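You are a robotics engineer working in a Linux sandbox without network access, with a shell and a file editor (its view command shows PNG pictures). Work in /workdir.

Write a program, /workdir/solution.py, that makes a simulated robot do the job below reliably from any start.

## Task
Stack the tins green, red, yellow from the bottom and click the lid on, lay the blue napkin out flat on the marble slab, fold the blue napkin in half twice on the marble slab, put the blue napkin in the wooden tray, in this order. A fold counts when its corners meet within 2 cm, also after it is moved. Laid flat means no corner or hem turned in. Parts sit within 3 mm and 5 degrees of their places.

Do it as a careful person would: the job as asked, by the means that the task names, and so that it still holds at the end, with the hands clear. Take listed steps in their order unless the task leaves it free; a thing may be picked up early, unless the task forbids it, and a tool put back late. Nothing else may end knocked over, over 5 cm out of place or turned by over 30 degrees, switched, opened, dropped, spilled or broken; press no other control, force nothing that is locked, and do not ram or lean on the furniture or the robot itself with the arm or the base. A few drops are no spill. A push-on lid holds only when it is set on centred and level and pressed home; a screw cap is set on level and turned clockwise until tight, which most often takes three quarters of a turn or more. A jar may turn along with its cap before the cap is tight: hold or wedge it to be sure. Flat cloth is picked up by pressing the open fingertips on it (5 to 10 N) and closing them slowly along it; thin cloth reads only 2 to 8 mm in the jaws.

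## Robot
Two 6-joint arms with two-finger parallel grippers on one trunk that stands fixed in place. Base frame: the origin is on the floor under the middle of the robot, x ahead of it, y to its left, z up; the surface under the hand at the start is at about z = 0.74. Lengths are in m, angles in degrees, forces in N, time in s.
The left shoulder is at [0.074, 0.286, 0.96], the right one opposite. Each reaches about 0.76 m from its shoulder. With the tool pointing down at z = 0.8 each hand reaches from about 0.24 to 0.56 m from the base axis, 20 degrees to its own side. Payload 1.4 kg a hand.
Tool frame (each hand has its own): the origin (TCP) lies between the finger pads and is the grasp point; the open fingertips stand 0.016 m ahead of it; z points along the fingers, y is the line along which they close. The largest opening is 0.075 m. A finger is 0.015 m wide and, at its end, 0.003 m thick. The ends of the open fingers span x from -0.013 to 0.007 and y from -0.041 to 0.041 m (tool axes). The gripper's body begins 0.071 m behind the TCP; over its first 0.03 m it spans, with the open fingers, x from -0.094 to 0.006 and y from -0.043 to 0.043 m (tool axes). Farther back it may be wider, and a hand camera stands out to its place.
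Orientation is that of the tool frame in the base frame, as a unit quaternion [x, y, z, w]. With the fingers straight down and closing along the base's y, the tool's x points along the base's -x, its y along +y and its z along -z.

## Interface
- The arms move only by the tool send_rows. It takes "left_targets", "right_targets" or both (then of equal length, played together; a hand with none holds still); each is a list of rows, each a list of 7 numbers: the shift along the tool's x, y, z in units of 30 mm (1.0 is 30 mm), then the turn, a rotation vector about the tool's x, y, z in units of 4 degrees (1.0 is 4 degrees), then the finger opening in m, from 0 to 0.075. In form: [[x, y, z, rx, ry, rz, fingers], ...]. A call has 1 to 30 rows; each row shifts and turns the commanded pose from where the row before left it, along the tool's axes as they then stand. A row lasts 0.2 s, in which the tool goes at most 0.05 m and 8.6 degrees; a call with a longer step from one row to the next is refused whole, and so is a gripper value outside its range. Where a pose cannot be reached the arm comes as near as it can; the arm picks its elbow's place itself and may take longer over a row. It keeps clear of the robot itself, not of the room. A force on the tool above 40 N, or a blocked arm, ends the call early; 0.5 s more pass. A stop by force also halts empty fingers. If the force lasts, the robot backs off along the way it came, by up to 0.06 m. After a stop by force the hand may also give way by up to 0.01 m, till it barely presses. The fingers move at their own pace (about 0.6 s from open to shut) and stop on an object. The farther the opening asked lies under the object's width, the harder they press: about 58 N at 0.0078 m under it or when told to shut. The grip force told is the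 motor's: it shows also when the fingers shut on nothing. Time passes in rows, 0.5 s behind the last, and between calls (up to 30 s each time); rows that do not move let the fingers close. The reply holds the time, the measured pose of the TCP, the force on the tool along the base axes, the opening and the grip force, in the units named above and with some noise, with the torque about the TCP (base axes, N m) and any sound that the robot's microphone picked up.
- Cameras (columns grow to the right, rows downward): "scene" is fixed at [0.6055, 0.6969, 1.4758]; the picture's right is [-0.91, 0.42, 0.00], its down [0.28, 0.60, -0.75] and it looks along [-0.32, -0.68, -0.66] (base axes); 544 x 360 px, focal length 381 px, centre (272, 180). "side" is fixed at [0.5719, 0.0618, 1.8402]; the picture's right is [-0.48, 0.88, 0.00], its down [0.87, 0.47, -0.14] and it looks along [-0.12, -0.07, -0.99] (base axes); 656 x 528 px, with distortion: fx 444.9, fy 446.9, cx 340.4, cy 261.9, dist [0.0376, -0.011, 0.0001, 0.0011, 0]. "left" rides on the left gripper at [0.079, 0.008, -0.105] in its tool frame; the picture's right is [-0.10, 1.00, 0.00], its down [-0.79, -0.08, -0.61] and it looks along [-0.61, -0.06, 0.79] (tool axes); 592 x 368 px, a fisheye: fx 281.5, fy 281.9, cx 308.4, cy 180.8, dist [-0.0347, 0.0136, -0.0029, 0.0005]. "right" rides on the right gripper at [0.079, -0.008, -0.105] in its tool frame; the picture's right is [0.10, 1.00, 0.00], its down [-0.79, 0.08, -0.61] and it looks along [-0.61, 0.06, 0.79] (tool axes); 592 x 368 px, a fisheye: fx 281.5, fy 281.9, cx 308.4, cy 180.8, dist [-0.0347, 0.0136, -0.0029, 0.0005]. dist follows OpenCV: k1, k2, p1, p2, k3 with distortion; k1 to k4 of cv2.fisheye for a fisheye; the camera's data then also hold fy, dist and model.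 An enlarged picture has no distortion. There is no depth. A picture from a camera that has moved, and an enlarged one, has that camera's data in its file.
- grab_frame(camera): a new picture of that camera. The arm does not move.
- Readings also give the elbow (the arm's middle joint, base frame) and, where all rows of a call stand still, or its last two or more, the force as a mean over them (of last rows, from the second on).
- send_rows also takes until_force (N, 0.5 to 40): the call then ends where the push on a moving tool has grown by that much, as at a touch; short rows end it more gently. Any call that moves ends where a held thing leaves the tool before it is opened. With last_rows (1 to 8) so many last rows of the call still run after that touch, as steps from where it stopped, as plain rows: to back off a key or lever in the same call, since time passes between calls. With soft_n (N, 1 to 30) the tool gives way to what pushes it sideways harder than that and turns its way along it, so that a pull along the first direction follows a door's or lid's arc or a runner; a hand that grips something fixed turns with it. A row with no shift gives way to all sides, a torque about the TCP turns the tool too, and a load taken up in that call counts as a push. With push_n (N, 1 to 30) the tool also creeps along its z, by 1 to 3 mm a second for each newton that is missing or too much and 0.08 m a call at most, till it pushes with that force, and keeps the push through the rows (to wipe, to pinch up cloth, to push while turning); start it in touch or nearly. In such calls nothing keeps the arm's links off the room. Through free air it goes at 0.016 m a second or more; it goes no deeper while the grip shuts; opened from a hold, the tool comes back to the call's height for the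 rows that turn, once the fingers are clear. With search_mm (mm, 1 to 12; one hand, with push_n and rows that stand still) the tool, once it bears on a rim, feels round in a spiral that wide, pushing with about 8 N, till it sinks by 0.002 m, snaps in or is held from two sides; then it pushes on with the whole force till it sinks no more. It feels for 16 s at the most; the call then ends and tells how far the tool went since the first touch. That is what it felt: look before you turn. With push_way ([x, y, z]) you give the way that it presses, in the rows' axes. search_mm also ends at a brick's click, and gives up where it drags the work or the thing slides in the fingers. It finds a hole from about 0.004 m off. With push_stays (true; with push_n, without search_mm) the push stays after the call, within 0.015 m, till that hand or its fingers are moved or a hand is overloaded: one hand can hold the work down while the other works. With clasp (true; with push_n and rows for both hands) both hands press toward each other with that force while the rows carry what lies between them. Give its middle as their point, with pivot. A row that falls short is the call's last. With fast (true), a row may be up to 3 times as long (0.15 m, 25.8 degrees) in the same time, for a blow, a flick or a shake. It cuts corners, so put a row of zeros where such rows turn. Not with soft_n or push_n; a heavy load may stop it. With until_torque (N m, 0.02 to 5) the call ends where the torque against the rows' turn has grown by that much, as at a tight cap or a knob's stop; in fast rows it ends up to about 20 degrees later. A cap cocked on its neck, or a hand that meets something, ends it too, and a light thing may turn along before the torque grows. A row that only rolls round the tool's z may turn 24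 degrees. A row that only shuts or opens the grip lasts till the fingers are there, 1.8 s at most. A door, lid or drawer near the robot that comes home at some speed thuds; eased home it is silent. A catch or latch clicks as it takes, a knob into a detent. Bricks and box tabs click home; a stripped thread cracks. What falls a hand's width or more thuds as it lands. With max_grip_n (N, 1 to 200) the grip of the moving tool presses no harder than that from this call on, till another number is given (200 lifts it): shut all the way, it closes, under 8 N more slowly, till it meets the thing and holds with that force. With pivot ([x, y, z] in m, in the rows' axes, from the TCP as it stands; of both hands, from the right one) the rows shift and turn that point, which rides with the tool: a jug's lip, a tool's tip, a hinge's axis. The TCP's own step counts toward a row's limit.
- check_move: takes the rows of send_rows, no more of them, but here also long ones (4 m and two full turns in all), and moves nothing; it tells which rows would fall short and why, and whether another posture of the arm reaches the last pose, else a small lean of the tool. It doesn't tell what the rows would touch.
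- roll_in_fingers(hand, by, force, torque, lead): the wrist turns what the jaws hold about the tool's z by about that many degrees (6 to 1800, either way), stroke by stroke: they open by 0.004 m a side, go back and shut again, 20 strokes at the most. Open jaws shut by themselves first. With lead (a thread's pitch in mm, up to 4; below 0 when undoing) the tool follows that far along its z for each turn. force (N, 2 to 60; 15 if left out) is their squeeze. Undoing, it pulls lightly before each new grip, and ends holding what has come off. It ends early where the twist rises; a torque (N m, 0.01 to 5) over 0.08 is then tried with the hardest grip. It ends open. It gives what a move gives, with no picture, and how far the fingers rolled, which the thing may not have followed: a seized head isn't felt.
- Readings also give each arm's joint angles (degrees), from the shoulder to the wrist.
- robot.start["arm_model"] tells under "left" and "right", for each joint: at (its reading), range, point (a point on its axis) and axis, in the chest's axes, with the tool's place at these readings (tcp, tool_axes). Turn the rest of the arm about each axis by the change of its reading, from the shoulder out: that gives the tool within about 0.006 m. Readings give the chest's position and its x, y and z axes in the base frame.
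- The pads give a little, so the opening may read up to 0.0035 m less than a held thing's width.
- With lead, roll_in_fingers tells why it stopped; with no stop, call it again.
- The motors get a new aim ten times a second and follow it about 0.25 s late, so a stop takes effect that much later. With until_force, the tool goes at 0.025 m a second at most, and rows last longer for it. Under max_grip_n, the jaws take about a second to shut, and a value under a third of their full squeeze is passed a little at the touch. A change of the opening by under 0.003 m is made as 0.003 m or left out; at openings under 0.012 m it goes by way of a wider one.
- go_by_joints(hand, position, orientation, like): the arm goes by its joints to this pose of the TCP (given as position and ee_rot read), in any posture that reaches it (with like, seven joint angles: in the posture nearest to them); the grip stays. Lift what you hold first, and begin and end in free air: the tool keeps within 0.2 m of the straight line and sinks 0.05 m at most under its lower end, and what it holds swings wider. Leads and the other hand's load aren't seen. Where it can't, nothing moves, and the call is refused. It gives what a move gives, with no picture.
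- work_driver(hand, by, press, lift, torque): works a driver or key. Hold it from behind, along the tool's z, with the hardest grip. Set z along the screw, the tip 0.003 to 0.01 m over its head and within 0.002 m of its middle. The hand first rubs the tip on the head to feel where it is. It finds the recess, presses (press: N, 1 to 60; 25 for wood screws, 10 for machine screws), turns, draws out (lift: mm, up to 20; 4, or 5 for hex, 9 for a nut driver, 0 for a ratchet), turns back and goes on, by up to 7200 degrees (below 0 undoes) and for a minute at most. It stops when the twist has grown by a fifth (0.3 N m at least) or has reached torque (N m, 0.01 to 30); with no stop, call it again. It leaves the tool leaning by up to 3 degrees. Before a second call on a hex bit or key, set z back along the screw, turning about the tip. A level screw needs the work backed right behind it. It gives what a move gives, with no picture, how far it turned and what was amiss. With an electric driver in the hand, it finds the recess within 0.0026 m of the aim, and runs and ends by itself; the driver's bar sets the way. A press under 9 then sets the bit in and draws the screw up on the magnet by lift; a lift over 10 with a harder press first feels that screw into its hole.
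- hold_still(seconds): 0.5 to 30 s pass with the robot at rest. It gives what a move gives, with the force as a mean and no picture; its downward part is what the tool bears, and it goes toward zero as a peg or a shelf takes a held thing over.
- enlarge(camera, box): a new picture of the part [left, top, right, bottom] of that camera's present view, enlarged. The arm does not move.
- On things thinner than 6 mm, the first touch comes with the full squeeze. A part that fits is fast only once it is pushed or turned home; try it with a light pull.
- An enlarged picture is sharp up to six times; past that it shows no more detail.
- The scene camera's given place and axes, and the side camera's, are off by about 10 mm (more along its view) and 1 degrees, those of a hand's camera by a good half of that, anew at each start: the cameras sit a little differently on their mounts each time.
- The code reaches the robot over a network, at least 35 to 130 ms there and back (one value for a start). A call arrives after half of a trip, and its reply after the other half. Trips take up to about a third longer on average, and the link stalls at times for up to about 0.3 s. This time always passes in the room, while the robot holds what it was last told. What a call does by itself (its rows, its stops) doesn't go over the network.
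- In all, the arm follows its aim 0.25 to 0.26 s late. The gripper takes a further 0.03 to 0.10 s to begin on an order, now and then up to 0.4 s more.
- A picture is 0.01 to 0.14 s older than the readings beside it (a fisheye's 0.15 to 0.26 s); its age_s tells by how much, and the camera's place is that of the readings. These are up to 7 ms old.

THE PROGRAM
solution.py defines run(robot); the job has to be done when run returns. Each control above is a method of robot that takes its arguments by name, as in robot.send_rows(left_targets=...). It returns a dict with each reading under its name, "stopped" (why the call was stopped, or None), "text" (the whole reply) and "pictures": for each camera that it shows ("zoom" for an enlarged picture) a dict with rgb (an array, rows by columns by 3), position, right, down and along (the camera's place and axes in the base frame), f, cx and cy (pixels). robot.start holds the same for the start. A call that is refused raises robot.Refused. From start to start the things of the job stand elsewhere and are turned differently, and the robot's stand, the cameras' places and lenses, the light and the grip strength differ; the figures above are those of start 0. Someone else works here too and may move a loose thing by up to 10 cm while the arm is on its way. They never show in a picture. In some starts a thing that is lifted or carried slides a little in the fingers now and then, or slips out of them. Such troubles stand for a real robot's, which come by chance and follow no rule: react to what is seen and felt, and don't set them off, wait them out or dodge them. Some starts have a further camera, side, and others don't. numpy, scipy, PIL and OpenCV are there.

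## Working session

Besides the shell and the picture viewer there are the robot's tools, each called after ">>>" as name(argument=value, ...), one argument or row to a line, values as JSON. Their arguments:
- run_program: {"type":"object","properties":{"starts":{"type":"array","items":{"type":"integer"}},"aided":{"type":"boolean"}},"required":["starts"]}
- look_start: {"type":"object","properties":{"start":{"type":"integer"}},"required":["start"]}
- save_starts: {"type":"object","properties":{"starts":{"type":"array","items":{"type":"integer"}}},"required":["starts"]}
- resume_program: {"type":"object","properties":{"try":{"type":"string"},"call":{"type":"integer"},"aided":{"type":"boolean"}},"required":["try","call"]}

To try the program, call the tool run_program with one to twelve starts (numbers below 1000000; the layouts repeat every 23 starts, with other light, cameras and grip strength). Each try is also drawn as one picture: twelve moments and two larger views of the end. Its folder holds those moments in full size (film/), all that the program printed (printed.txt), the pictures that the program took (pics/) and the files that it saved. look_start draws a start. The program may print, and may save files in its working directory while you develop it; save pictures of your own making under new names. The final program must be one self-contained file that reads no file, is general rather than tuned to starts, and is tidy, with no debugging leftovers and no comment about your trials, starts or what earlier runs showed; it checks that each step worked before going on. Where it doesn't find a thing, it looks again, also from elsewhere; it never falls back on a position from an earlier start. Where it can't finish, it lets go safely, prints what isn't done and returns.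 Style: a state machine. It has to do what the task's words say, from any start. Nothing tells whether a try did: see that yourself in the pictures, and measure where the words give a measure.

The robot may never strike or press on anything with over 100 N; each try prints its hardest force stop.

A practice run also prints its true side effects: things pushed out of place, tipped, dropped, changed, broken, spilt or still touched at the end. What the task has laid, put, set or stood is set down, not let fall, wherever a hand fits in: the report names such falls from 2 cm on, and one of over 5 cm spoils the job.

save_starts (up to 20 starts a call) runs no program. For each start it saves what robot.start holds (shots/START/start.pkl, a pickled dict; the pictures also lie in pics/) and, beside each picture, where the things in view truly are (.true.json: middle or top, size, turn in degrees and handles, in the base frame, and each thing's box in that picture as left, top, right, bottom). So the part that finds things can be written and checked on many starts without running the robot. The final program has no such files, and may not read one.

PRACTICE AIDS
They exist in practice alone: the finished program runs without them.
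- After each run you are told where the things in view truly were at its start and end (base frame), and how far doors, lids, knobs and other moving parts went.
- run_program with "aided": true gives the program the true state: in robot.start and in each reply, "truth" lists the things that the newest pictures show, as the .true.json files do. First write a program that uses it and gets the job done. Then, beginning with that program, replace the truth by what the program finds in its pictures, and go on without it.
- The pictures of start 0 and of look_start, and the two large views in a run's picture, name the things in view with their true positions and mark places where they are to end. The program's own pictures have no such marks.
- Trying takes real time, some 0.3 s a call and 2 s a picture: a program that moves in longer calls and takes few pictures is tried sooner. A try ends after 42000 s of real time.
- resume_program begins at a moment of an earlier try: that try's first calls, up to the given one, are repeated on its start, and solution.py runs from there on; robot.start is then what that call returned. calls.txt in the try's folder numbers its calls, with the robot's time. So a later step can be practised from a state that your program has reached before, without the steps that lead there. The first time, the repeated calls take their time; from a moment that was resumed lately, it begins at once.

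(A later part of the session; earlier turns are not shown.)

```bash
cd /workdir && cat src/b2_tiffin.py src/d_tiffin.py
```

```text
# ---------------------------------------------------------------- seeing the tiffin

def wall_colours(rgb):
    """Which pixels have the colour of each tin's wall."""
    red, green, blue = np.moveaxis(rgb + 1, -1, 0)
    return {"green": (green > 1.02 * red) & (green > 1.15 * blue),
            "red": (green < 0.42 * red) & (red > 50),
            "yellow": (blue < 0.29 * red) & (green > 0.56 * red) & (green < 0.95 * red) & (red > 70)}


def edge_strength(rgb):
    """How sharply the colour changes along scans; changes of hue count more than those of light."""
    logs = np.log(rgb + 12)
    return 5 * norm(ndimage.gaussian_filter1d(logs - 0.6 * logs.mean(-1, keepdims=True), 1.5, axis=1, order=1))


def greyness(rgb):
    return np.clip(2.5 - np.ptp(np.log(rgb + 12), axis=-1) / 0.35, 0, 1) * ~wall_colours(rgb)["green"]


def steel_edge_response(rgb):
    """How well each place on outward scans fits the outer edge of something grey."""
    return edge_strength(rgb) * np.roll(greyness(rgb), 4, 1)


def bead_response(rgb):
    """How well each place on outward scans fits the middle of a tin's steel bead, whose inner side mirrors the wall."""
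    half = round(BEAD_RADIUS / SCAN_STEP)
    return np.roll(steel_edge_response(rgb), -half, 1) * np.roll(0.6 + 0.4 * np.tanh(2 * edge_strength(rgb)), half, 1)


def consensus(effects, wanted, weights, spread, tolerance):
    """The values, within about spread, with which effects @ values meets the weightiest set of wanted numbers."""
    scaled = effects * spread
    products = (scaled[:, :, None] * scaled[:, None]).reshape(len(wanted), len(spread) ** 2)
    trust = np.random.default_rng(0).random((400, len(wanted))) * weights.sum() < 6 * weights
    for width in tolerance * np.array([3, 2, 1, 1]):
        normal = (trust @ products).reshape(-1, len(spread), len(spread)) + 2 * tolerance ** 2 * np.eye(len(spread))
        trials = np.linalg.solve(normal, ((trust * wanted) @ scaled)[..., None])[..., 0]
        trust = weights * np.exp(-0.5 * ((trials @ scaled.T - wanted) / width) ** 2)
    return spread * trials[np.argmax(trust.sum(1) - norm(trials) ** 2)]


def fit_circle(view, guess, radius, response, doubt, loose):
    """Fits a circle that lies within doubt of the origin of a frame; returns its frame and the share of it found.

    loose gives how far the circle may be off in height (m) and in tilt (radians).
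    """
    spokes = ring(0, 1.0, 120)
    offsets = np.arange(-doubt - 0.008, doubt + 0.008, SCAN_STEP)

    def scan(frame):
        across = unit(np.cross(np.cross(UP, spokes), apply(inverse(frame), view.eye) - radius * spokes))
        points = apply(frame, radius * spokes[:, None] + offsets[:, None] * across[:, None])
        shown = ndimage.minimum_filter1d(view.shows(points), 17, axis=1)
        return across, np.sqrt(np.tanh(response(view.sample(points))) * shown)

    across, scores = scan(guess)
    shifts = Plan(np.zeros(3), doubt, 0.0007).points.reshape(-1, 3)
    shifts = shifts[norm(shifts) <= doubt]
    along = shifts @ spokes.T
    crossings = (along + np.sqrt(radius ** 2 - norm(shifts)[:, None] ** 2 + along ** 2) - radius) * np.sum(across * spokes, 1)
    votes = ndimage.gaussian_filter1d(scores, 2 + 500 * loose[0], axis=1)
    values = np.r_[shifts[votes[np.arange(len(spokes)), np.searchsorted(offsets, crossings)].sum(1).argmax()], 0, 0]
    for window in (0.003 + 0.06 * loose[1], 0.003):
        across, scores = scan(guess @ small_pose(np.r_[values, 0]))
        peaks = (scores == ndimage.maximum_filter1d(scores, 13, axis=1)) & (scores > 0.26) & (np.abs(offsets) < window)
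        rows, columns = np.nonzero(peaks)
        effects = np.c_[across, np.cross(radius * spokes, across)[:, :2]][rows]
        wanted = offsets[columns] + effects @ values
        values = consensus(effects, wanted, scores[peaks], np.array([0.03, 0.03, loose[0], loose[1], loose[1]]), 0.0004)
    return guess @ small_pose(np.r_[values, 0]), np.sum(np.abs(effects @ values - wanted) < 0.0005) / len(spokes)


def fit_part(view, name, guess, doubt=0.012, loose=(0.001, 0.005)):
    """Fits a tin's rim or the lid's edge."""
    if name == "lid":
        return fit_circle(view, guess, LID_RADIUS, steel_edge_response, doubt, loose)
    return fit_circle(view, guess, RIM_RADIUS, bead_response, doubt, loose)


def ring_mean(image, plan, inner, outer):
    distance = norm(Plan(np.zeros(3), np.ceil(outer / plan.cell) * plan.cell, plan.cell).points)
    kernel = (distance >= inner) & (distance <= outer)
    return cv2.filter2D(image.astype(np.float32), -1, kernel / kernel.sum())


def part_candidates(view, name, around):
    """Up to three places on the level of around where a part's rim may have its middle, the likeliest first."""
    plan = Plan(around + (KNOB_HEIGHT - 0.005 if name == "lid" else -0.01) * UP, 0.4, 0.002)
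    rgb, shown = view.sample(plan.points), view.shows(plan.points)
    if name == "lid":
        grey = shown & (rgb.min(-1) > 0.55 * rgb.max(-1))
        light = np.log(rgb.mean(-1) + 12)
        knob = ring_mean(light, plan, 0.018, 0.04) - ring_mean(light, plan, 0, 0.01)
        score = (np.clip(knob / 0.6, 0, 1) * ring_mean(grey, plan, 0, 0.04) * ring_mean(shown, plan, 0, 0.016) ** 4
                 * ring_mean(rgb.max(-1) > 70, plan, 0.05, 0.06) * ring_mean(rgb.max(-1) < 110, plan, 0, 0.01))
    else:
        score = 3 * ring_mean(wall_colours(rgb)[name] & shown, plan, RIM_RADIUS - 0.005, RIM_RADIUS + 0.002)
    for _ in range(3):
        if score.max() < 0.2:
            break
        place = plan.best(score)
        score[norm(plan.points - place) < 0.03] = 0
        yield at_height(place, around[2])


def is_part(view, name, rim):
    """Whether a circle with this frame has the part's dark knob or coloured wall."""
    if name == "lid":
        knob, dome = (view.sample(apply(rim, ring(z * UP, radius, 30))) for z, radius in ((0.013, 0.009), (0, 0.036)))
        return np.percentile(knob, 40) < 0.7 * np.median(dome) and np.median(dome[:, 2] - dome[:, 0]) < 12
    points = apply(rim, ring(-0.008 * UP, RIM_RADIUS, 90))
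    votes = {colour: np.mean(match & view.shows(points)) for colour, match in wall_colours(view.sample(points)).items()}
    return votes[name] == max(votes.values()) > 0.1


# ---------------------------------------------------------------- handling the tiffin

PARTS = ("green", "red", "yellow", "lid")


class Tiffin:
    """The tins and the lid: where they are, how far the stack has got, and how they are moved."""

    def __init__(self, rig):
        self.rig = rig
        self.places = {}
        self.stack = [PARTS[0]]
        self.carrier, self.load, self.grip, self.origin = None, None, None, None

    @property
    def next(self):
        return (*PARTS, None)[len(self.stack)]

    @staticmethod
    def own_height(name):
        return LID_HEIGHT if name == "lid" else RIM_HEIGHT

    def resting(self, name, spot):
        """Where a part's rim is if the part, or the stack that it tops, stands at a spot."""
        tiers = self.stack.index(name) if name in self.stack else 0
        return self.rig.on_surface(spot) + (self.own_height(name) + tiers * TIN_PITCH) * UP

    def seat(self, name):
        """Where the rim of the next part belongs."""
        return self.places[self.stack[-1]] + (LID_PITCH if name == "lid" else TIN_PITCH) * UP

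    def record(self, name, place):
        self.places[name] = place
        self.rig.posts[name] = (place + 0.004 * UP, LID_RADIUS)
        if name == "lid":
            self.rig.posts["knob"] = (place + KNOB_HEIGHT * UP, 0.013)

    def forget(self, name):
        self.places.pop(name, None)
        for post in (name, "knob") if name == "lid" else (name,):
            self.rig.posts.pop(post, None)

    # ------------------------------------------------------------ finding

    def spot(self, view, name, around):
        """Looks for a part in a view and records where it is."""
        guesses = [self.resting(name, place) for place in part_candidates(view, name, self.resting(name, around))]
        if name == self.next and self.stack[-1] in self.places:
            guesses.insert(0, self.seat(name))
        fits = [fit_part(view, name, pose(np.eye(3), guess), 0.016, (0.002, 0.02)) for guess in guesses]
        fits = [(rim, found) for rim, found in fits if found > 0.4 and is_part(view, name, rim)]
        if fits:
            self.record(name, max(fits, key=lambda fit: fit[1])[0][:3, 3])
        return bool(fits)

    def survey(self):
        """Finds the top of the stack and the loose parts: where they were last seen, then all round the slab."""
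        rig, missing = self.rig, list(PARTS[len(self.stack) - 1:])
        zones = [(name, self.places[name]) for name in missing if name in self.places]
        zones += [(None, rig.slab.centre + [x, y, 0]) for x, far in ((-0.1, 0.3), (-0.05, 0.15), (-0.1, 0.42), (0.03, 0.33))
                  for y in (far, -far)]
        for sought, zone in zones:
            if missing and sought in missing + [None]:
                arm = rig.nearer(zone)
                rig.rest(rig.other(arm))
                view = rig.go_look(arm, disc(zone, 0.19), steepness=0.8)
                missing = [name for name in missing if not self.spot(view, name, zone)]
                if self.next not in missing and self.stack[-1] in missing and self.is_on_stack(self.next):
                    missing.remove(self.stack[-1])
        if missing:
            raise Setback("not in sight: " + ", ".join(missing))

    def is_on_stack(self, name):
        return self.stack[-1] in self.places and norm(self.places[name] - self.seat(name)) < 0.025

    def refind(self, arm, name):
        """Measures a part from close by, where it is expected; returns the frame of its rim."""
        view = self.rig.look(arm, ring(self.places[name], 0.075))
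        rim, found = fit_part(view, name, pose(np.eye(3), self.places[name]), 0.02, (0.004, 0.06))
        if found < 0.35 or not is_part(view, name, rim):
            raise Setback(f"the {name} part is not where it was")
        self.record(name, rim[:3, 3])
        return rim

    # ------------------------------------------------------------ planning

    def holds(self, arm, name, grip, place, opening=0.04):
        """Hand poses all round a part's axis that hold it at a place, and their costs."""
        yaws = np.radians(np.arange(-100, 101, 10))
        poses = pose(yawed(arm.outward(place) + yaws), place) @ inverse(grip)
        own = [post for post, (top, _) in self.rig.posts.items() if post == name or norm(level(top - place)) < 0.03]
        costs = sum(self.rig.strain(arm, shifted(poses, lift * UP), opening, own) for lift in (0, 0.045))
        return poses, costs + 0.3 * yaws ** 2

    def best_hold(self, arm, name, grip, place):
        poses, costs = self.holds(arm, name, grip, place)
        return poses[costs.argmin()], costs.min()

    def best_grip(self, arm, name, start, goal):
        """The part's pose in the hand that suits both ends of a way best, and its cost."""
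        bites = [[0, 0, KNOB_HEIGHT - 0.012]] if name == "lid" else [[0, side * RIM_RADIUS, -0.014] for side in (-1, 1)]
        options = []
        for bite, tilt in itertools.product(bites, np.radians([0, 10, 20, 30])):
            grip = shifted(inverse(hand_pose(bite, 0.0, tilt)), [-0.003, 0, 0])
            cost = sum(self.best_hold(arm, name, grip, place)[1] for place in (start, goal))
            options.append((grip, cost + 2 * (tilt - 0.17) ** 2))
        return min(options, key=lambda option: option[1])

    def plan(self, name):
        """The arm, grip and goal for a part's next trip: onto the stack, or to where the other arm can take over."""
        rig, start, seat = self.rig, self.places[name], self.seat(name)
        builder = rig.nearer(seat)
        for arm in rig.arms:
            rig.rest(arm)
        grip, cost = self.best_grip(builder, name, start, seat)
        trips = [(cost - 1.5, builder, grip, seat)]
        if cost > 1.5:
            helper = rig.other(builder)
            spots = [self.resting(name, spot) for spot in Plan([0.35, 0, 0], 0.12, 0.02).points.reshape(-1, 3)]
            spots += list(Plan(self.resting(name, rig.slab.centre), 0.12, 0.04).points.reshape(-1, 3))
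            spots = [spot for spot in spots if rig.slab.beyond(spot) < -0.06 and self.is_free(name, spot, 0.12)]
            for spot in sorted(spots, key=lambda spot: max(arm.distance(spot) for arm in rig.arms))[:12:4]:
                grip, cost = self.best_grip(helper, name, start, spot)
                trips.append((cost + self.best_grip(builder, name, spot, seat)[1], helper, grip, spot))
        cost, *trip = min(trips, key=lambda trip: trip[0])
        if np.isinf(cost):
            raise Setback(f"the {name} part is out of reach")
        return trip

    def is_free(self, name, spot, room):
        return all(norm(level(spot - place)) > room for other, place in self.places.items() if other != name)

    # ------------------------------------------------------------ moving a part

    def pick_up(self, arm, name, grip):
        rig = self.rig
        hold = self.best_hold(arm, name, grip, self.places[name])[0]
        rig.travel(arm, shifted(hold, 0.06 * UP), 0.046 if name == "lid" else 0.03)
        for lift in (0.04, 0.025):
            rig.go(arm, shifted(hold, lift * UP))
            hold = shifted(hold, self.refind(arm, name)[:3, 3] - (hold @ grip)[:3, 3])
        rig.go(arm, hold, 0.012)
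        rig.settle({arm: hold}, 0.0012)
        rig.set_jaws({arm: 0.0})
        self.carrier, self.load, self.grip, self.origin = arm, name, grip, self.places[name]
        self.forget(name)
        rig.go(arm, shifted(hold, 0.018 * UP), 0.008)
        self.check_grip()

    def check_grip(self):
        """Measures how the carried part sits in the hand; returns the view."""
        arm, name = self.carrier, self.load
        view = self.rig.look(arm, ring(self.held[:3, 3], 0.07))
        rim, found = fit_part(view, name, self.held, 0.012, (0.004, 0.12))
        for guess in (rim, self.held):
            if found < 0.35:
                rim, found = fit_part(view, name, guess, 0.02, (0.008, 0.25))
        if found < 0.35 or gap(rim, self.held)[0] > 0.015:
            raise Setback(f"the {name} part does not sit in the hand")
        self.grip = inverse(arm.pose) @ rim
        return view

    @property
    def held(self):
        return self.carrier.pose @ self.grip

    def hand_for(self, place, yaw=None):
        """The hand pose that holds the carried part level at a place."""
        return pose(yawed(bearing(self.held[:3, 0]) if yaw is None else yaw), place) @ inverse(self.grip)

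    def carry(self, goal):
        """Takes the part to just over a goal, low above whatever it passes."""
        rig, arm, name = self.rig, self.carrier, self.load
        ends = np.array([self.held[:3, 3], goal])
        way = arm.chain.foot + np.linspace(*arm.distance(ends), 25)[:, None] * heading(np.linspace(*arm.outward(ends), 25))
        floor = np.where(rig.slab.beyond(way) < 0.06, rig.slab.centre[2], rig.table)
        for top, radius in (post for other, post in rig.posts.items() if other != "mast"):
            floor = np.where(norm(level(way - top)) < radius + 0.06, np.maximum(floor, top[2]), floor)
        way[:, 2] = (floor - 1.5 * norm(level(way[:, None] - way))).max(1) + self.own_height(name) + 0.016
        options = self.hand_for(way[:, None], bearing(self.held[:3, 0]) + np.radians(np.arange(-180, 180, 3)))
        route, cost = rig.cheapest_route(arm, options, 0.1 * rig.strain(arm, options, arm.opening), arm.pose)
        if np.isinf(cost):
            raise Setback(f"no free way for the {name} part")
        rig.follow({arm: route}, 0.025)

    def aim_at_stack(self):
        """Brings the carried part over the stack's top, both seen in the same pictures."""
        rig, arm, base = self.rig, self.carrier, self.stack[-1]
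        for doubt in (0.015, 0.005):
            rig.settle({arm: self.hand_for(self.seat(self.load) + 0.022 * UP)}, 0.0015)
            rim, found = fit_part(self.check_grip(), base, pose(np.eye(3), self.places[base]), doubt, (0.001, 0.003))
            if found < 0.16:
                raise Setback("the stack is not where it was")
            self.record(base, rim[:3, 3])

    def lower(self, goal):
        """Lowers the carried part, level and in small checked steps, till it rests at the goal."""
        rig, arm, yaw = self.rig, self.carrier, bearing(self.held[:3, 0])
        rig.settle({arm: self.hand_for(goal + 0.011 * UP, yaw)}, 0.001, 3)
        self.check_grip()
        for lift, tries in ((0.009, 5), (0.006, 3), (0.003, 2), (-0.002, 1)):
            rig.settle({arm: self.hand_for(goal + lift * UP, yaw)}, 0.0008, tries)

    def press_home(self):
        """Presses the part onto the stack: a tin lightly, the lid till it snaps in."""
        rig, arm = self.rig, self.carrier
        relaxed = arm.aim
        rig.press({arm: -4 * UP})
        for _ in range(10):
            if self.load == "lid" and not self.has_snapped() and norm(arm.force) < 33:
                rig.press({arm: -4 * UP})
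        rig.swing({arm: relaxed}, 0.015)

    def has_snapped(self):
        return "snap" in self.rig.sounds or "click" in self.rig.sounds

    def let_go(self):
        rig, arm = self.rig, self.carrier
        self.carrier = None
        rig.set_jaws({arm: arm.opening + 0.024})
        rig.go(arm, shifted(arm.pose, 0.04 * UP), 0.012)

    def put_back(self):
        """Sets a part that is still in the hand down where it came from, or else where it is."""
        if self.carrier is None:
            return
        try:
            if self.carrier.opening > 0.0015:
                try:
                    if norm(level(self.held[:3, 3] - self.origin)) > 0.02:
                        self.carry(self.origin)
                except Setback:
                    self.origin = self.resting(self.load, self.held[:3, 3])
                self.rig.go(self.carrier, self.hand_for(self.origin), 0.008)
        finally:
            self.record(self.load, self.held[:3, 3])
            self.let_go()

    def move_next(self):
        """Takes the next part one trip further, and counts it to the stack if it is then seated there."""
        name = self.next
        arm, grip, goal = self.plan(name)
        onto_stack = np.allclose(goal, self.seat(name))
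        if onto_stack and not self.is_on_stack(name):
            self.check_stack(arm)
        self.pick_up(arm, name, grip)
        self.carry(self.seat(name) if onto_stack else goal)
        if onto_stack:
            self.aim_at_stack()
            goal, self.rig.sounds = self.seat(name), ""
        self.lower(goal)
        if onto_stack:
            self.press_home()
        self.record(name, goal)
        if name == "lid" and onto_stack and self.has_snapped():
            self.stack.append(name)
        self.let_go()
        rim = self.refind(arm, name)
        if name != "lid" and onto_stack and norm(rim[:2, 2]) < 0.04 and rim[2, 3] < goal[2] + 0.004:
            self.stack.append(name)

    def check_stack(self, arm):
        """Measures the stack's top from close by."""
        base = self.stack[-1]
        grip = inverse(hand_pose(0.04 * UP, 0.0, 0.2))
        self.rig.travel(arm, self.best_hold(arm, base, grip, self.places[base])[0])
        self.refind(arm, base)
```

```bash
cd /workdir/dev && for f in x.sh mkexp.sh hooks.py jobhooks.py clothhooks.py ed.py lib.py n.py v.py logs.sh dry.py; do echo "#### $f"; cat $f; done; ls exp 2>/dev/null || ls ../exp
```

```text
#### x.sh
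#!/bin/bash
cd /workdir; dev/mkexp.sh src/*.py dev/hooks.py dev/jobhooks.py dev/clothhooks.py "$@"
#### mkexp.sh
#!/bin/bash
cd /workdir; cat "$@" > solution.py; python3 -m py_compile solution.py
#### hooks.py


# ================================================================ DEV HOOKS
import pickle, time, os, traceback, copy
np.set_printoptions(precision=4, suppress=True, linewidth=180)
_lf = open('log.txt', 'a') if '/runs/' in os.getcwd() else None
class Spy:
    def __init__(s, robot, n=0):
        s._r=robot; s.n=n; s.start=robot.start; s.Refused=robot.Refused; s.truth={}; s.t=robot.start.get('time',0); s.see(robot.start); s.t0=time.time(); print(time.strftime('%H:%M:%S'),file=_lf)
    def see(s,r):
        for t in r.get('truth') or []: s.truth[t['name']]=t
        s.t=r.get('time',s.t); s.last=r
    def __getattr__(s, name):
        f=getattr(s._r,name)
        def call(**k):
            s.n+=1; r=f(**k); s.see(r)
            extra=[l for l in r['text'].splitlines() if not l.startswith(('time','left_','right_','chest','taken')) and 'f, cx' not in l and 'joints allow' not in l]
            if extra or r['stopped']: log('  REPLY',name,r['stopped'],extra,r.get('left_joint angles'),r.get('right_joint angles'))
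            return r
        return call
SPY=None; SHOTS=[]
def log(*a): print(f'[{SPY.n} {SPY.t:.0f}s {time.time()-SPY.t0:.0f}r]' if SPY else '',*a,file=_lf,flush=True)
def keep(view,tag='',**k):
    v=copy.copy(view); v.rgb=view.rgb.clip(0,255).astype(np.uint8)
    os.makedirs('v',exist_ok=True); pickle.dump(dict(view=v.__dict__,tag=tag,n=SPY.n,truth=copy.deepcopy(SPY.truth),**k),open(f'v/{SPY.n:04d}.pkl','wb'))
def _wrap(cls,name,after):
    f=getattr(cls,name)
    def g(self,*a,**k):
        r=f(self,*a,**k); after(self,r,*a,**k); return r
    setattr(cls,name,g)
_keep=lambda rig,v,arm,*a,**k: keep(v,arm.name,hand=arm.pose,opening=arm.opening,slab=rig.slab.__dict__)
_wrap(Rig,'snapshot',_keep); _wrap(Rig,'look',_keep)
_FIX={}
def fixed(cam,c,r,tag=''):
    if cam not in _FIX: _FIX[cam]=View(SPY.grab_frame(camera=cam)['pictures'][cam])
    v=_FIX[cam]; px=v.project(np.array(c)+r*np.r_[np.eye(3),-np.eye(3)])
    box=np.clip(np.r_[px.min(0),px.max(0)],0,np.r_[v.size,v.size]).round().astype(int).tolist()
    try: keep(View(SPY.enlarge(camera=cam,box=box)['pictures']['zoom']),cam+' '+str(tag))
    except SPY.Refused as e: log('refused',e)
def tru(n): return [t for k,t in SPY.truth.items() if n in k][0]
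#### jobhooks.py
def rel(a,b):
    try: return ((np.array(tru(a)['centre'])-tru(b)['centre'])*1e3).round(1),tru(a)['tilt']
    except Exception: return ''
def _cg(t,v): h=t.held; log('  grip',t.load,(t.grip[:3,3]*1e3).round(1),'tilt',np.degrees(h[:2,2]).round(1),'open',t.carrier.opening)
_wrap(Tiffin,'check_grip',_cg)
_wrap(Tiffin,'plan',lambda t,r,n:log('PLAN',n,r[0].name,r[2]))
_wrap(Tiffin,'aim_at_stack',lambda t,r:log('  aimed',rel(t.load,t.stack[-1]),((t.held[:3,3]-t.places[t.stack[-1]])*1e3).round(1)))
_wrap(Tiffin,'refind',lambda t,r,a,n:log('  refind',n,r[:3,3],np.degrees(r[:2,2]).round(1)))
Job.note=lambda j,e:log('SETBACK',j.state,repr(e),[f.name for f in traceback.extract_tb(e.__traceback__) if f.name!='g'][1:])
def checkpoint(job):
    r=job.rig.robot; job.rig.robot=None; os.makedirs('ck',exist_ok=True)
    class P(pickle.Pickler):
        def persistent_id(s,o): return o.__name__ if isinstance(o,type) and globals().get(o.__name__) is o and o.__module__==Job.__module__ else None
    with open(f'ck/{SPY.n:04d}.pkl','wb') as f: P(f).dump((job,SPY.truth))
    job.rig.robot=r
def restore(robot,run,n):
    global SPY
    class U(pickle.Unpickler):
        def persistent_load(s,name): return globals()[name]
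    job,truth=U(open(f'/workdir/runs/{run}/ck/{n:04d}.pkl','rb')).load()
    SPY=job.rig.robot=Spy(robot,n); SPY.truth={**truth,**SPY.truth}
    return job
_wrap(Job,'step',lambda j,r:(log('STATE ->',j.state),checkpoint(j)))
RESUME=None
def main(job): job.run()
def run(robot):
    global SPY
    if RESUME: job=restore(robot,*RESUME)
    else: SPY=Spy(robot); job=Job(SPY)
    try: main(job)
    except Exception: log(traceback.format_exc())
    log('END')
#### clothhooks.py
def quick(robot,run,n,base=0):
    job=restore(robot,run,n); SPY.n=base
    for a in job.rig.arms: a.read(robot.start); a.aim=a.angles; a.jaw=a.opening if a.opening>0.008 else 0.0
    return job
def nap(tag=''):
    t=tru('blue napkin'); c=np.array(t['own_corners']); log('NAP',tag,(c*1e3).round().astype(int).tolist(),'open',t['lies_open'],'top',t['top_z'],'jaws',[round(SPY.last[h+'_opening']*1e3,1) for h in HANDS if h+'_opening' in SPY.last]); return c
def desc(p): return f"yaw {np.degrees(bearing(-(turn_onto(p[:3, 2], -UP) @ p[:3, 0]))):.0f} z {p[:3,2].round(2)}"
def close_up(rig,arm,r=0.06): rig.snapshot(arm,ring(arm.tip,r))
def script(f,*ck):
    global run
    def run(robot):
        job=quick(robot,*ck)
        try: f(job,job.rig,ClothHands(job.rig))
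        except Exception: log(traceback.format_exc())
        log('END')
_wrap(ClothHands,'draw_together',lambda h,r,p,w,f:log('  drawn',w,f,[(a.name,a.opening,((a.tip-q[:3,3])*1e3).round().tolist()) for a,q in p.items()]))
LASTN={}
def _ci(c,r,plan,views): LASTN['views']=list(views)
_wrap(Cloth,'__init__',_ci)
def _dump():
    os.makedirs('n',exist_ok=True); pickle.dump(LASTN['d'],open(f"n/{LASTN['d']['n']:04d}.pkl",'wb'))
def _obs(n,r,centre,*a):
    c=n.cloth; im=np.zeros(c.plan.points.shape,np.uint8)
    for v in LASTN['views'][::-1]:
        s=v.shows(c.plan.points); im[s]=v.sample(c.plan.points).clip(0,255)[s]
    t=SPY.truth.get('blue napkin'); sl=n.rig.slab; tc=None
    if t: tc=sl.centre+(np.array(t['own_corners'])-SPY.truth['marble slab']['top'])@yawed(sl.yaw).T
    who=[f.name for f in traceback.extract_stack() if f.name not in('g','_obs')][-1]
    LASTN['d']=dict(n=SPY.n,who=who,im=cv2.imencode('.png',im)[1],centre=c.plan.points.mean((0,1)),c=c.centre,outline=c.outline,hem=c.near_hem(),true=tc,open=t and t['lies_open'],bites=[],slab=sl.__dict__); _dump()
    log('  seen',who,len(LASTN['views']),'share',round(c.share,2),'hem',norm(np.diff(c.near_hem(),axis=0)).round(3),'open',t and t['lies_open'])
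_wrap(Napkin,'observe',_obs)
_pinch=ClothHands.pinch
def _pn(h,bites,goals=None):
    if 'd' in LASTN: LASTN['d']['bites']+=[(b.edge,b.inward) for b in bites.values()]; _dump()
    _pinch(h,bites,goals)
ClothHands.pinch=_pn
FILM=False
_follow=Rig.follow
def _fo(rig,routes,pace=0.03):
    r=np.array(list(routes.values())[0])
    if FILM and traceback.extract_stack()[-2].name=='carry' and r[:,2,3].max()>1.0:
        j=r[:,2,3].argmax()+1; _follow(rig,{a:q[:j] for a,q in routes.items()},pace)
        fixed('scene',np.mean([a.tip for a in routes],0)-0.16*UP,0.21,'hang'); routes={a:q[j:] for a,q in routes.items()}
    _follow(rig,routes,pace)
Rig.follow=_fo
Cloth.__getstate__=lambda c:{k:v for k,v in c.__dict__.items()}
Plan.__getstate__=lambda p:{**p.__dict__,'points':p.points.astype(np.float32)}
def _shape(j,r,*a):
    c=j.napkin.cloth
    try:
        co=c.corners(); sides=np.roll(co,-1,0)-co; m=lambda x:(np.array(x)*1e3).round().astype(int).tolist()
        s=['sides',m(norm(sides)),'cg',m(c.gaps(co)),'eg',m(c.gaps((co+np.linspace(0.1,.9,12)[:,None,None]*sides).reshape(-1,3)).max())]
        if 'blue napkin' in SPY.truth: tc=np.array(tru('blue napkin')['own_corners']); s+=['true',m(norm(np.roll(tc,-1,0)-tc)),m(norm(tc[:2]-tc[2:])),tru('blue napkin')['lies_open']]
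        log('  SHAPE',j.state,'->',r,*s)
    except Exception as e: log('  SHAPE',e)
_wrap(Job,'next_for_napkin',_shape)
_wrap(Napkin,'drift',lambda n,r,a,e:log('  drift',a.name,(r*1e3).round()))
LIMIT=2400
def _lim(j,r):
    if time.time()-SPY.t0>LIMIT and j.folds is None: raise TimeoutError('dev limit')
_wrap(Job,'step',_lim)
#### ed.py
def ed(f,*pairs):
    f='/workdir/'+f; s=open(f).read()
    for a,b in zip(pairs[::2],pairs[1::2]):
        assert s.count(a)==1,(s.count(a),a)
        s=s.replace(a,b)
    open(f,'w').write(s)
#### lib.py
import sys,glob,pickle,os
sys.path.insert(0,'/workdir/dev')
from mont import *
for _f in sorted(glob.glob('/workdir/src/*.py')): exec(compile(open(_f).read(),_f,'exec'))
np.set_printoptions(precision=4, suppress=True, linewidth=180)
def lv(f):
    d=pickle.load(open(f,'rb')); v=View.__new__(View); v.__dict__=d['view']; v.rgb=v.rgb.astype(np.float32); d['v']=v
    if 'slab' in d: d['slab']=Square(**d['slab'])
    return d
def rundir(r): return sorted(glob.glob(f'/workdir/runs/{r}')+glob.glob(f'/workdir/runs/{r}_*'))[0]
def views(r,lo=0,hi=99999): return [lv(f) for f in sorted(glob.glob(rundir(r)+'/v/*.pkl')) if lo<=int(os.path.basename(f)[:4])<=hi]
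def u8(a): return np.ascontiguousarray(np.clip(a,0,255).astype(np.uint8))
def ck(run,n=None):
    class U(pickle.Unpickler):
        def persistent_load(s,name): return globals()[name]
    fs=sorted(glob.glob(rundir(run)+'/ck/*.pkl'))
    return U(open(fs[-1] if n is None else f'{rundir(run)}/ck/{n:04d}.pkl','rb')).load()
import json
def things(s): 
    T={}
    for f in glob.glob(f'/workdir/shots/{s}/pics/*.true.json'): T.update({t['name']:t for t in json.load(open(f))['things']})
    return T
class FakeRobot:
    def __init__(s,n): s.start=load(n)
def fake(n):
    rig=Rig(FakeRobot(n)); T=things(n); rig.slab=Square(np.array(T['marble slab']['top']),0.0,SLAB_SIDE)
    g=np.array(T['green tiffin tin']['centre']); rig.posts['lid']=(at_height(g,0.871),0.045); rig.posts['knob']=(at_height(g,0.888),0.013)
    return rig,T
#### n.py
#!/usr/bin/env python3
# n.py RUNGLOB cols size [who filter] [lo hi]
import sys,os; sys.path.insert(0,"/workdir/dev"); os.system("rm -f /workdir/view/v.png")
from lib import *
def recs(run):
    for r in sorted(sum([glob.glob(f'/workdir/runs/{a}')+glob.glob(f'/workdir/runs/{a}_*') for a in run.split(',')],[])):
        for f in sorted(glob.glob(r+'/n/*.pkl')):
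            d=pickle.load(open(f,'rb')); d['name']=os.path.basename(r).replace('_start','/'); yield d
def draw(d,size,R=0.23):
    im=cv2.imdecode(d['im'],1); o=d['outline']; c=(o.min(0)+o.max(0))/2; k=size/(2*R); h=(len(im)-1)/2000
    px=lambda p:tuple(((np.array(p)-c)[:2]*k+size/2).round().astype(int).tolist())
    M=np.array([[k/1000,0,(d['centre'][0]-h-c[0])*k+size/2],[0,k/1000,(d['centre'][1]-h-c[1])*k+size/2]])
    im=cv2.warpAffine(cv2.GaussianBlur(im,(0,0),max(0.3,350/k)),M,(size,size))
    if d['true'] is not None:
        for i,p in enumerate(d['true']): cv2.circle(im,px(p),4,[(255,0,0),(255,255,0),(0,255,0),(255,0,255)][i],2)
    for e,i in d['bites']: cv2.line(im,px(e-0.01*i),px(e+0.028*i),(255,60,0),3)
    cv2.line(im,px(d['hem'][0]-0.008*AHEAD),px(d['hem'][1]-0.008*AHEAD),(0,255,0),1)
    for j,t in enumerate([f"{d['name']} {d['n']}",f"{d['who']} {d['open']}"]):
        for col,w in (((0,0,0),3),((255,255,255),1)): cv2.putText(im,t,(2,[11,size-4][j]),0,0.42,col,w,cv2.LINE_AA)
    return im
if __name__=='__main__':
    a=sys.argv[1:]; ds=[d for d in recs(a[0]) if (len(a)<4 or any(t in d['who'] for t in a[3].split(','))) and (len(a)<6 or int(a[4])<=d['n']<=int(a[5]))]
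    print(len(ds)); save('v',montage([draw(d,int(a[2]),float(os.environ.get('R',0.23))) for d in ds],int(a[1])))
#### v.py
#!/usr/bin/env python3
# v.py run lo hi [cols size tagfilter]
from lib import *
a=sys.argv[1:]
os.system("rm -f /workdir/view/v.png"); vs=views(a[0],int(a[1]),int(a[2])); cols=int(a[3]) if len(a)>3 else 4; sz=int(a[4]) if len(a)>4 else 400
if len(a)>5: vs=[d for d in vs if any(t in d['tag'] for t in a[5].split(','))]
print(len(vs)); save('v',montage([label(u8(d['v'].rgb),f"{d['n']} {d['tag']}") for d in vs],cols,sz,sz))
#### logs.sh
#!/bin/bash
# logs.sh RUN [grep pattern] [width]
for d in /workdir/runs/$1*; do echo "== $(basename $d)"; grep -v "^    \|^$\|Traceback" $d/log.txt | grep -E "${2:-.}" | sed "s/np.float64//g" | cut -c1-${3:-170}; done
#### dry.py
import sys,time; sys.path.insert(0,'/workdir/dev')
from lib import *
import lib
def send(s,tracks,jaws=None):
    for a,t in tracks.items():
        P=a.chain.forward(np.array([a.aim,*t])); w,an=gap(P[:-1],P[1:])
        if w.max()>0.049 or an.max()>8.5: print('STEP',w.max().round(3),an.max().round(1),end=' ')
        a.aim=a.angles=t[-1]; a.jaw=np.ravel((jaws or {}).get(a,a.jaw))[-1]; a.opening=max(a.jaw,0.002)
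Rig.send=send
class PV:
    def __init__(s,poly): s.poly=np.array(poly)
    def shows(s,p): return np.ones(p.shape[:-1],bool)
    def sample(s,p):
        m=np.ones(p.shape[:-1],bool)
        for a,b in zip(s.poly,np.roll(s.poly,-1,0)): m&=(p-a)@np.cross(UP,b-a)>0
        st=((p[...,:2]%0.0344)<0.008).any(-1)
        return np.where((m&~st)[...,None],np.float32([50,80,130]),np.where(m[...,None],np.float32([150,150,150]),np.float32([175,130,70])))
def setc(n,c,poly):
    pl=Plan(c,0.33,0.001); pl.points=n.rig.on_surface(pl.points); n.cloth=Cloth(pl,[PV(c+level(poly))])
def rect(a,b): return np.array([[-a,-b],[a,-b],[a,b],[-a,b]])/2
SH=[None]
Napkin.observe=lambda n,c,r=0: setc(n,c,SH[0])
Napkin.drift=lambda n,a,e: print('d',a.name[0],[(np.degrees(np.arctan2(l[:2],l[2]))).round().tolist() for l in apply(inverse(a.pose@a.camera_in_hand()),[p for p,_ in e])],end=' ') or np.zeros(3)
for name in ('plan_carry',):
    def w(f): 
        def g(*a,**k): r=f(*a,**k); print(f'c{r[1]:.1f}',end=' '); return r
        return g
    setattr(ClothHands,name,w(getattr(ClothHands,name)))
_p=ClothHands.pinch
def pinch(h,b,g=None): print(f'p{h.plan_pinches(b,g)[1]:.1f}',end=' '); _p(h,b,g)
ClothHands.pinch=pinch
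def do(name,f,shape):
    SH[0]=shape; t=time.time(); print('|',name,end=' ')
    try: f()
    except Setback as e: print('SETBACK',e,end=' ')
if __name__=='__main__':
  for s in map(int,sys.argv[1:]):
    rig,T=fake(s); n=Napkin(rig); print(s,rig.slab.centre[:2].round(2),end=' ')
    setc(n,at_height(T['blue napkin']['centre'],0.74),rect(0.16,0.11))
    do('draw',n.draw_out,[[0,-0.19],[0.1,-0.08],[0.02,0.19],[-0.02,0.19],[-0.1,-0.08]])
    tri=[[-0.04,0.04],[0.15,-0.15],[0.15,0.15]]
    do('stretch',lambda:n.stretch(0.07),tri); do('grip',n.change_grip,rect(0.3,0.3)+[0.05,0]); do('go',n.let_go,rect(0.3,0.3))
    do('flat',n.lay_flat,rect(0.31,0.31)); print(n.lies_flat(),end=''); do('f1',n.fold_once,rect(0.155,0.31)); do('f2',n.fold_twice,rect(0.155,0.155)); n.tray=Square(at_height(T.get('wooden tray',dict(centre=rig.slab.centre+[0.15,0.32,0]))['centre'],0.762),0.05,TRAY_SIDE); do('put',n.put_away,rect(0.155,0.155)); print(flush=True)
c1.py
c2.py
c3.py
c4.py
cal3.py
cal4.py
calib.py
common.py
d1.py
d2.py
d3.py
d4.py
d5.py
d6.py
d7.py
d8.py
e1.py
film.py
geom0.py
ident.py
lib0.py
probe.py
t1.py
view0.py
w1.py
```

```bash
cd /workdir && which gcc cc g++ clang tcc; python3 -c "import numba" ; python3 -c "import mujoco"; nproc; dev/logs.sh 035 "SETBACK|Error|END|SHAPE|STATE" 130 | grep -v "move_part\|find_parts"; python3 dev/n.py 035_start1,035_start4,035_start7 8 240
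```

```text
2
== 035_start1
[256 284s 197r] STATE -> find_napkin
[260 292s 201r]   SHAPE find_napkin -> draw_out sides [110, 143, 149, 132] cg [16, 2, 23, 6] eg 16 true [99, 101, 134, 104] [56, 2
[260 292s 201r] STATE -> draw_out
[279 334s 294r] STATE -> stretch
[298 379s 391r] STATE -> change_grip
[310 398s 404r] STATE -> lay_flat
[332 462s 507r]   SHAPE lay_flat -> turn_round sides [314, 311, 300, 301] cg [27, 3, 6, 4] eg 21 true [249, 295, 309, 303] [434, 3
[332 462s 507r] STATE -> turn_round
[357 519s 593r] STATE -> lay_flat
[378 574s 667r]   SHAPE lay_flat -> turn_round sides [319, 313, 296, 288] cg [6, 3, 1, 8] eg 17 true [309, 309, 237, 290] [427, 37
[378 574s 667r] STATE -> turn_round
[404 626s 744r] STATE -> lay_flat
[434 714s 889r]   SHAPE lay_flat -> turn_round sides [307, 303, 297, 276] cg [1, 3, 15, 20] eg 24 true [209, 313, 276, 265] [327, 
[434 714s 889r] STATE -> turn_round
[459 773s 998r] STATE -> lay_flat
[460 777s 1001r] SETBACK lay_flat Setback('the napkin cannot be pinched there') ['lay_flat', 'lay_flat', 'take_near_hem', '_pn', '
[460 777s 1001r] STATE -> find_napkin
[463 781s 1004r]   SHAPE find_napkin -> draw_out sides [270, 276, 283, 244] cg [5, 2, 44, 123] eg 110 true [286, 259, 99, 237] [30
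[463 781s 1004r] STATE -> draw_out
[484 825s 1088r] STATE -> stretch
[503 870s 1203r] STATE -> change_grip
[520 913s 1351r] STATE -> change_grip
[537 955s 1518r] STATE -> change_grip
[543 965s 1527r] STATE -> draw_out
[562 1005s 1631r] STATE -> stretch
[593 1055s 1751r] SETBACK stretch Setback('the cloth did not come up between the fingers') ['stretch', 'stretch', '_pn', 'pinch']
[595 1058s 1758r] STATE -> find_napkin
[602 1074s 1768r]   SHAPE find_napkin -> draw_out sides [134, 311, 136, 363] cg [38, 1, 15, 82] eg 74 true [190, 140, 86, 270] [32
[602 1074s 1768r] STATE -> draw_out
[624 1131s 1888r] STATE -> stretch
[643 1173s 1986r] STATE -> change_grip
[660 1210s 2095r] STATE -> change_grip
[677 1250s 2263r] STATE -> change_grip
[692 1270s 2282r] STATE -> draw_out
[711 1313s 2409r] STATE -> stretch
TimeoutError: dev limit
[711 1313s 2409r] END
== 035_start11
[223 271s 181r] STATE -> find_napkin
[227 276s 184r]   SHAPE find_napkin -> draw_out sides [234, 32, 267, 155] cg [23, 16, 2, 71] eg 56 true [98, 86, 140, 96] [44, 174
[227 276s 184r] STATE -> draw_out
[249 319s 314r] STATE -> stretch
[279 371s 458r] SETBACK stretch Setback('the cloth did not come up between the fingers') ['stretch', 'stretch', '_pn', 'pinch']
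[281 374s 465r] STATE -> find_napkin
[285 383s 471r]   SHAPE find_napkin -> draw_out sides [143, 225, 116, 267] cg [10, 5, 6, 8] eg 10 true [122, 17, 252, 146] [109, 2
[285 383s 471r] STATE -> draw_out
[305 431s 589r] STATE -> stretch
[324 472s 673r] STATE -> change_grip
[330 482s 683r] STATE -> lay_flat
[353 543s 776r]   SHAPE lay_flat -> fold_once sides [310, 310, 313, 311] cg [8, 6, 2, 10] eg 10 true [308, 308, 304, 288] [431, 42
[353 543s 776r] STATE -> fold_once
[366 580s 833r] SETBACK fold_once Setback('the arm was stopped: stopped in row 20 (right hand): the held thing left the tool; the 
[371 593s 857r] STATE -> find_napkin
[374 597s 860r]   SHAPE find_napkin -> draw_out sides [149, 309, 167, 295] cg [67, 1, 3, 106] eg 96 true [82, 170, 291, 162] [191,
[374 597s 860r] STATE -> draw_out
[393 645s 1007r] STATE -> stretch
[420 699s 1165r] SETBACK stretch Setback('the cloth did not come up between the fingers') ['stretch', 'stretch', '_pn', 'pinch']
[422 707s 1181r] STATE -> find_napkin
[426 716s 1187r]   SHAPE find_napkin -> draw_out sides [113, 205, 118, 247] cg [34, 27, 5, 12] eg 24 true [90, 46, 57, 160] [126, 
[426 716s 1187r] STATE -> draw_out
[446 762s 1322r] STATE -> stretch
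[464 802s 1465r] STATE -> change_grip
[470 814s 1477r] STATE -> lay_flat
[493 868s 1589r]   SHAPE lay_flat -> turn_round sides [319, 305, 288, 315] cg [11, 6, 8, 30] eg 17 true [248, 294, 304, 293] [426,
[493 868s 1589r] STATE -> turn_round
[522 931s 1713r] STATE -> lay_flat
[545 985s 1825r]   SHAPE lay_flat -> turn_round sides [300, 314, 326, 300] cg [14, 1, 6, 10] eg 9 true [307, 299, 302, 270] [430, 
[545 985s 1825r] STATE -> turn_round
[568 1046s 1948r] STATE -> lay_flat
[592 1107s 2056r]   SHAPE lay_flat -> fold_once sides [302, 312, 310, 311] cg [3, 4, 11, 6] eg 10 true [307, 299, 300, 288] [429, 
[592 1107s 2056r] STATE -> fold_once
[620 1174s 2183r]   SHAPE fold_once -> lay_flat sides [172, 325, 163, 292] cg [33, 5, 6, 1] eg 21 true [13, 287, 30, 269] [294, 26
[620 1174s 2183r] STATE -> lay_flat
[644 1238s 2329r]   SHAPE lay_flat -> draw_out sides [322, 204, 304, 202] cg [20, 4, 1, 3] eg 10 true [295, 128, 258, 209] [350, 2
[644 1238s 2329r] STATE -> draw_out
[662 1289s 2469r] STATE -> stretch
TimeoutError: dev limit
[662 1289s 2469r] END
== 035_start17
[332 368s 259r] STATE -> find_napkin
[336 377s 263r]   SHAPE find_napkin -> draw_out sides [172, 101, 142, 118] cg [23, 32, 0, 1] eg 29 true [102, 78, 98, 55] [49, 156
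[336 377s 263r] STATE -> draw_out
[354 422s 354r] STATE -> stretch
[376 472s 467r] STATE -> change_grip
[382 486s 477r] STATE -> lay_flat
[415 556s 607r]   SHAPE lay_flat -> fold_once sides [309, 310, 311, 315] cg [6, 3, 1, 4] eg 12 true [307, 310, 312, 299] [435, 433
[415 556s 607r] STATE -> fold_once
[451 622s 711r]   SHAPE fold_once -> fold_twice sides [162, 320, 160, 307] cg [2, 4, 1, 1] eg 3 true [8, 306, 15, 299] [304, 301] 
[451 622s 711r] STATE -> fold_twice
[473 658s 773r]   SHAPE fold_twice -> put_away sides [160, 162, 164, 171] cg [5, 1, 1, 4] eg 2 true [7, 45, 13, 31] [44, 33] 0.27
[473 658s 773r] STATE -> put_away
[494 712s 896r]   SHAPE put_away -> done sides [163, 169, 166, 173] cg [4, 1, 1, 11] eg 5 true [7, 52, 22, 31] [52, 32] 0.28
[494 712s 896r] STATE -> done
[494 712s 896r] END
== 035_start20
[375 397s 285r] STATE -> find_napkin
[379 403s 289r]   SHAPE find_napkin -> draw_out sides [162, 98, 236, 129] cg [21, 2, 15, 4] eg 18 true [108, 95, 146, 121] [50, 22
[379 403s 289r] STATE -> draw_out
[400 444s 373r] STATE -> stretch
[418 487s 496r] STATE -> change_grip
[430 503s 511r] STATE -> lay_flat
[456 560s 617r]   SHAPE lay_flat -> turn_round sides [315, 313, 305, 308] cg [61, 2, 1, 3] eg 43 true [225, 290, 306, 286] [436, 3
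[456 560s 617r] STATE -> turn_round
[481 615s 703r] STATE -> lay_flat
[504 668s 797r]   SHAPE lay_flat -> turn_round sides [319, 284, 299, 275] cg [2, 9, 0, 57] eg 35 true [283, 312, 218, 238] [409, 3
[504 668s 797r] STATE -> turn_round
[531 735s 903r] STATE -> lay_flat
[552 786s 1007r]   SHAPE lay_flat -> turn_round sides [320, 292, 287, 301] cg [5, 1, 2, 3] eg 8 true [298, 314, 284, 259] [408, 40
[552 786s 1007r] STATE -> turn_round
[578 844s 1125r] STATE -> lay_flat
[599 898s 1236r]   SHAPE lay_flat -> turn_round sides [317, 317, 305, 289] cg [1, 6, 6, 16] eg 13 true [313, 309, 281, 268] [431, 
[599 898s 1236r] STATE -> turn_round
[627 952s 1333r] STATE -> lay_flat
[650 1010s 1438r]   SHAPE lay_flat -> fold_once sides [308, 311, 294, 312] cg [2, 3, 7, 1] eg 11 true [305, 313, 305, 276] [432, 4
[650 1010s 1438r] STATE -> fold_once
[678 1070s 1553r]   SHAPE fold_once -> lay_flat sides [172, 291, 153, 295] cg [16, 1, 2, 25] eg 27 true [297, 22, 273, 90] [287, 2
[678 1070s 1553r] STATE -> lay_flat
[704 1130s 1683r]   SHAPE lay_flat -> turn_round sides [309, 309, 310, 300] cg [3, 2, 1, 71] eg 51 true [309, 310, 246, 218] [431,
[704 1130s 1683r] STATE -> turn_round
[733 1199s 1802r] STATE -> lay_flat
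[755 1249s 1909r]   SHAPE lay_flat -> turn_round sides [315, 323, 269, 276] cg [7, 9, 2, 2] eg 14 true [247, 294, 309, 259] [390, 
[755 1249s 1909r] STATE -> turn_round
[780 1301s 2008r] STATE -> lay_flat
[780 1301s 2008r] END
== 035_start4
[241 287s 192r] STATE -> find_napkin
[245 294s 198r]   SHAPE find_napkin -> draw_out sides [178, 83, 183, 116] cg [29, 31, 18, 13] eg 27 true [101, 89, 108, 80] [31, 1
[245 294s 198r] STATE -> draw_out
[262 334s 316r] STATE -> stretch
[281 381s 449r] STATE -> change_grip
[297 418s 570r] STATE -> change_grip
[314 454s 666r] STATE -> change_grip
[320 468s 677r] STATE -> draw_out
[339 513s 750r] STATE -> stretch
[358 556s 842r] STATE -> change_grip
[364 571s 851r] STATE -> draw_out
[380 615s 954r] STATE -> stretch
[402 656s 1057r] STATE -> change_grip
[424 700s 1215r] STATE -> change_grip
[424 700s 1215r] SETBACK change_grip Setback('the napkin cannot be pinched there') ['change_grip', 'change_grip', '_pn', 'pinch']
[426 704s 1226r] STATE -> find_napkin
[430 711s 1232r]   SHAPE find_napkin -> draw_out sides [198, 273, 118, 399] cg [106, 4, 4, 25] eg 86 true [183, 123, 74, 234] [297
[430 711s 1232r] STATE -> draw_out
[453 762s 1348r] STATE -> stretch
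[471 805s 1469r] STATE -> change_grip
[480 818s 1480r] STATE -> lay_flat
[503 881s 1604r]   SHAPE lay_flat -> fold_once sides [299, 311, 308, 301] cg [2, 3, 4, 1] eg 8 true [310, 303, 298, 308] [437, 425
[503 881s 1604r] STATE -> fold_once
[532 934s 1729r]   SHAPE fold_once -> fold_twice sides [160, 291, 137, 320] cg [5, 1, 2, 1] eg 5 true [310, 13, 302, 41] [318, 293
[532 934s 1729r] STATE -> fold_twice
[553 970s 1830r]   SHAPE fold_twice -> draw_out sides [166, 150, 149, 182] cg [6, 0, 1, 2] eg 6 true [36, 18, 52, 12] [41, 45] 0.2
[553 970s 1830r] STATE -> draw_out
[572 1017s 1939r] STATE -> stretch
[591 1062s 2054r] STATE -> change_grip
[608 1101s 2165r] STATE -> change_grip
[624 1138s 2288r] STATE -> change_grip
[630 1147s 2298r] STATE -> draw_out
[651 1189s 2423r] STATE -> stretch
TimeoutError: dev limit
[651 1189s 2423r] END
== 035_start7
[255 290s 211r] STATE -> find_napkin
[259 295s 214r]   SHAPE find_napkin -> draw_out sides [92, 194, 124, 212] cg [5, 14, 44, 40] eg 34 true [110, 107, 145, 111] [45, 
[259 295s 214r] STATE -> draw_out
[278 339s 311r] STATE -> stretch
[297 385s 439r] STATE -> change_grip
[303 398s 450r] STATE -> lay_flat
[326 463s 567r]   SHAPE lay_flat -> turn_round sides [310, 310, 302, 312] cg [2, 6, 37, 2] eg 16 true [309, 306, 252, 266] [438, 3
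[326 463s 567r] STATE -> turn_round
[357 535s 680r] STATE -> lay_flat
[380 596s 771r]   SHAPE lay_flat -> draw_out sides [255, 269, 289, 255] cg [2, 1, 1, 40] eg 31 true [250, 266, 268, 219] [394, 309
[380 596s 771r] STATE -> draw_out
[400 640s 843r] STATE -> stretch
[421 692s 971r] STATE -> change_grip
[440 736s 1096r] STATE -> change_grip
[463 782s 1232r] STATE -> change_grip
[475 800s 1248r] STATE -> draw_out
[496 854s 1363r] STATE -> stretch
[515 894s 1454r] STATE -> change_grip
[535 936s 1580r] STATE -> change_grip
[541 948s 1593r] STATE -> lay_flat
[564 1009s 1706r]   SHAPE lay_flat -> draw_out sides [276, 260, 198, 265] cg [10, 4, 4, 2] eg 15 true [222, 234, 278, 271] [385, 3
[564 1009s 1706r] STATE -> draw_out
[584 1052s 1829r] STATE -> stretch
[597 1082s 1899r] SETBACK stretch Setback('the arm was stopped: stopped in row 16 (left hand): the held thing left the tool; the c
[602 1092s 1923r] STATE -> find_napkin
[606 1099s 1928r]   SHAPE find_napkin -> draw_out sides [158, 207, 186, 249] cg [36, 16, 10, 63] eg 58 true [196, 165, 197, 150] [
[606 1099s 1928r] STATE -> draw_out
[624 1147s 2037r] STATE -> stretch
[642 1185s 2118r] STATE -> change_grip
[658 1219s 2223r] STATE -> change_grip
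[658 1219s 2223r] SETBACK change_grip Setback('the napkin cannot be pinched there') ['change_grip', 'change_grip', '_pn', 'pinch']
[660 1223s 2232r] STATE -> find_napkin
[670 1236s 2242r]   SHAPE find_napkin -> draw_out sides [83, 265, 139, 273] cg [2, 12, 7, 10] eg 29 true [55, 276, 165, 149] [305,
[670 1236s 2242r] STATE -> draw_out
[693 1283s 2351r] STATE -> stretch
[710 1319s 2466r] STATE -> change_grip
TimeoutError: dev limit
[710 1319s 2466r] END
78which: no gcc in (/usr/local/sbin:/usr/local/bin:/usr/sbin:/usr/bin:/sbin:/bin)
which: no cc in (/usr/local/sbin:/usr/local/bin:/usr/sbin:/usr/bin:/sbin:/bin)
which: no g++ in (/usr/local/sbin:/usr/local/bin:/usr/sbin:/usr/bin:/sbin:/bin)
which: no clang in (/usr/local/sbin:/usr/local/bin:/usr/sbin:/usr/bin:/sbin:/bin)
which: no tcc in (/usr/local/sbin:/usr/local/bin:/usr/sbin:/usr/bin:/sbin:/bin)
Traceback (most recent call last):
  File "<string>", line 1, in <module>
    import numba
ModuleNotFoundError: No module named 'numba'
```

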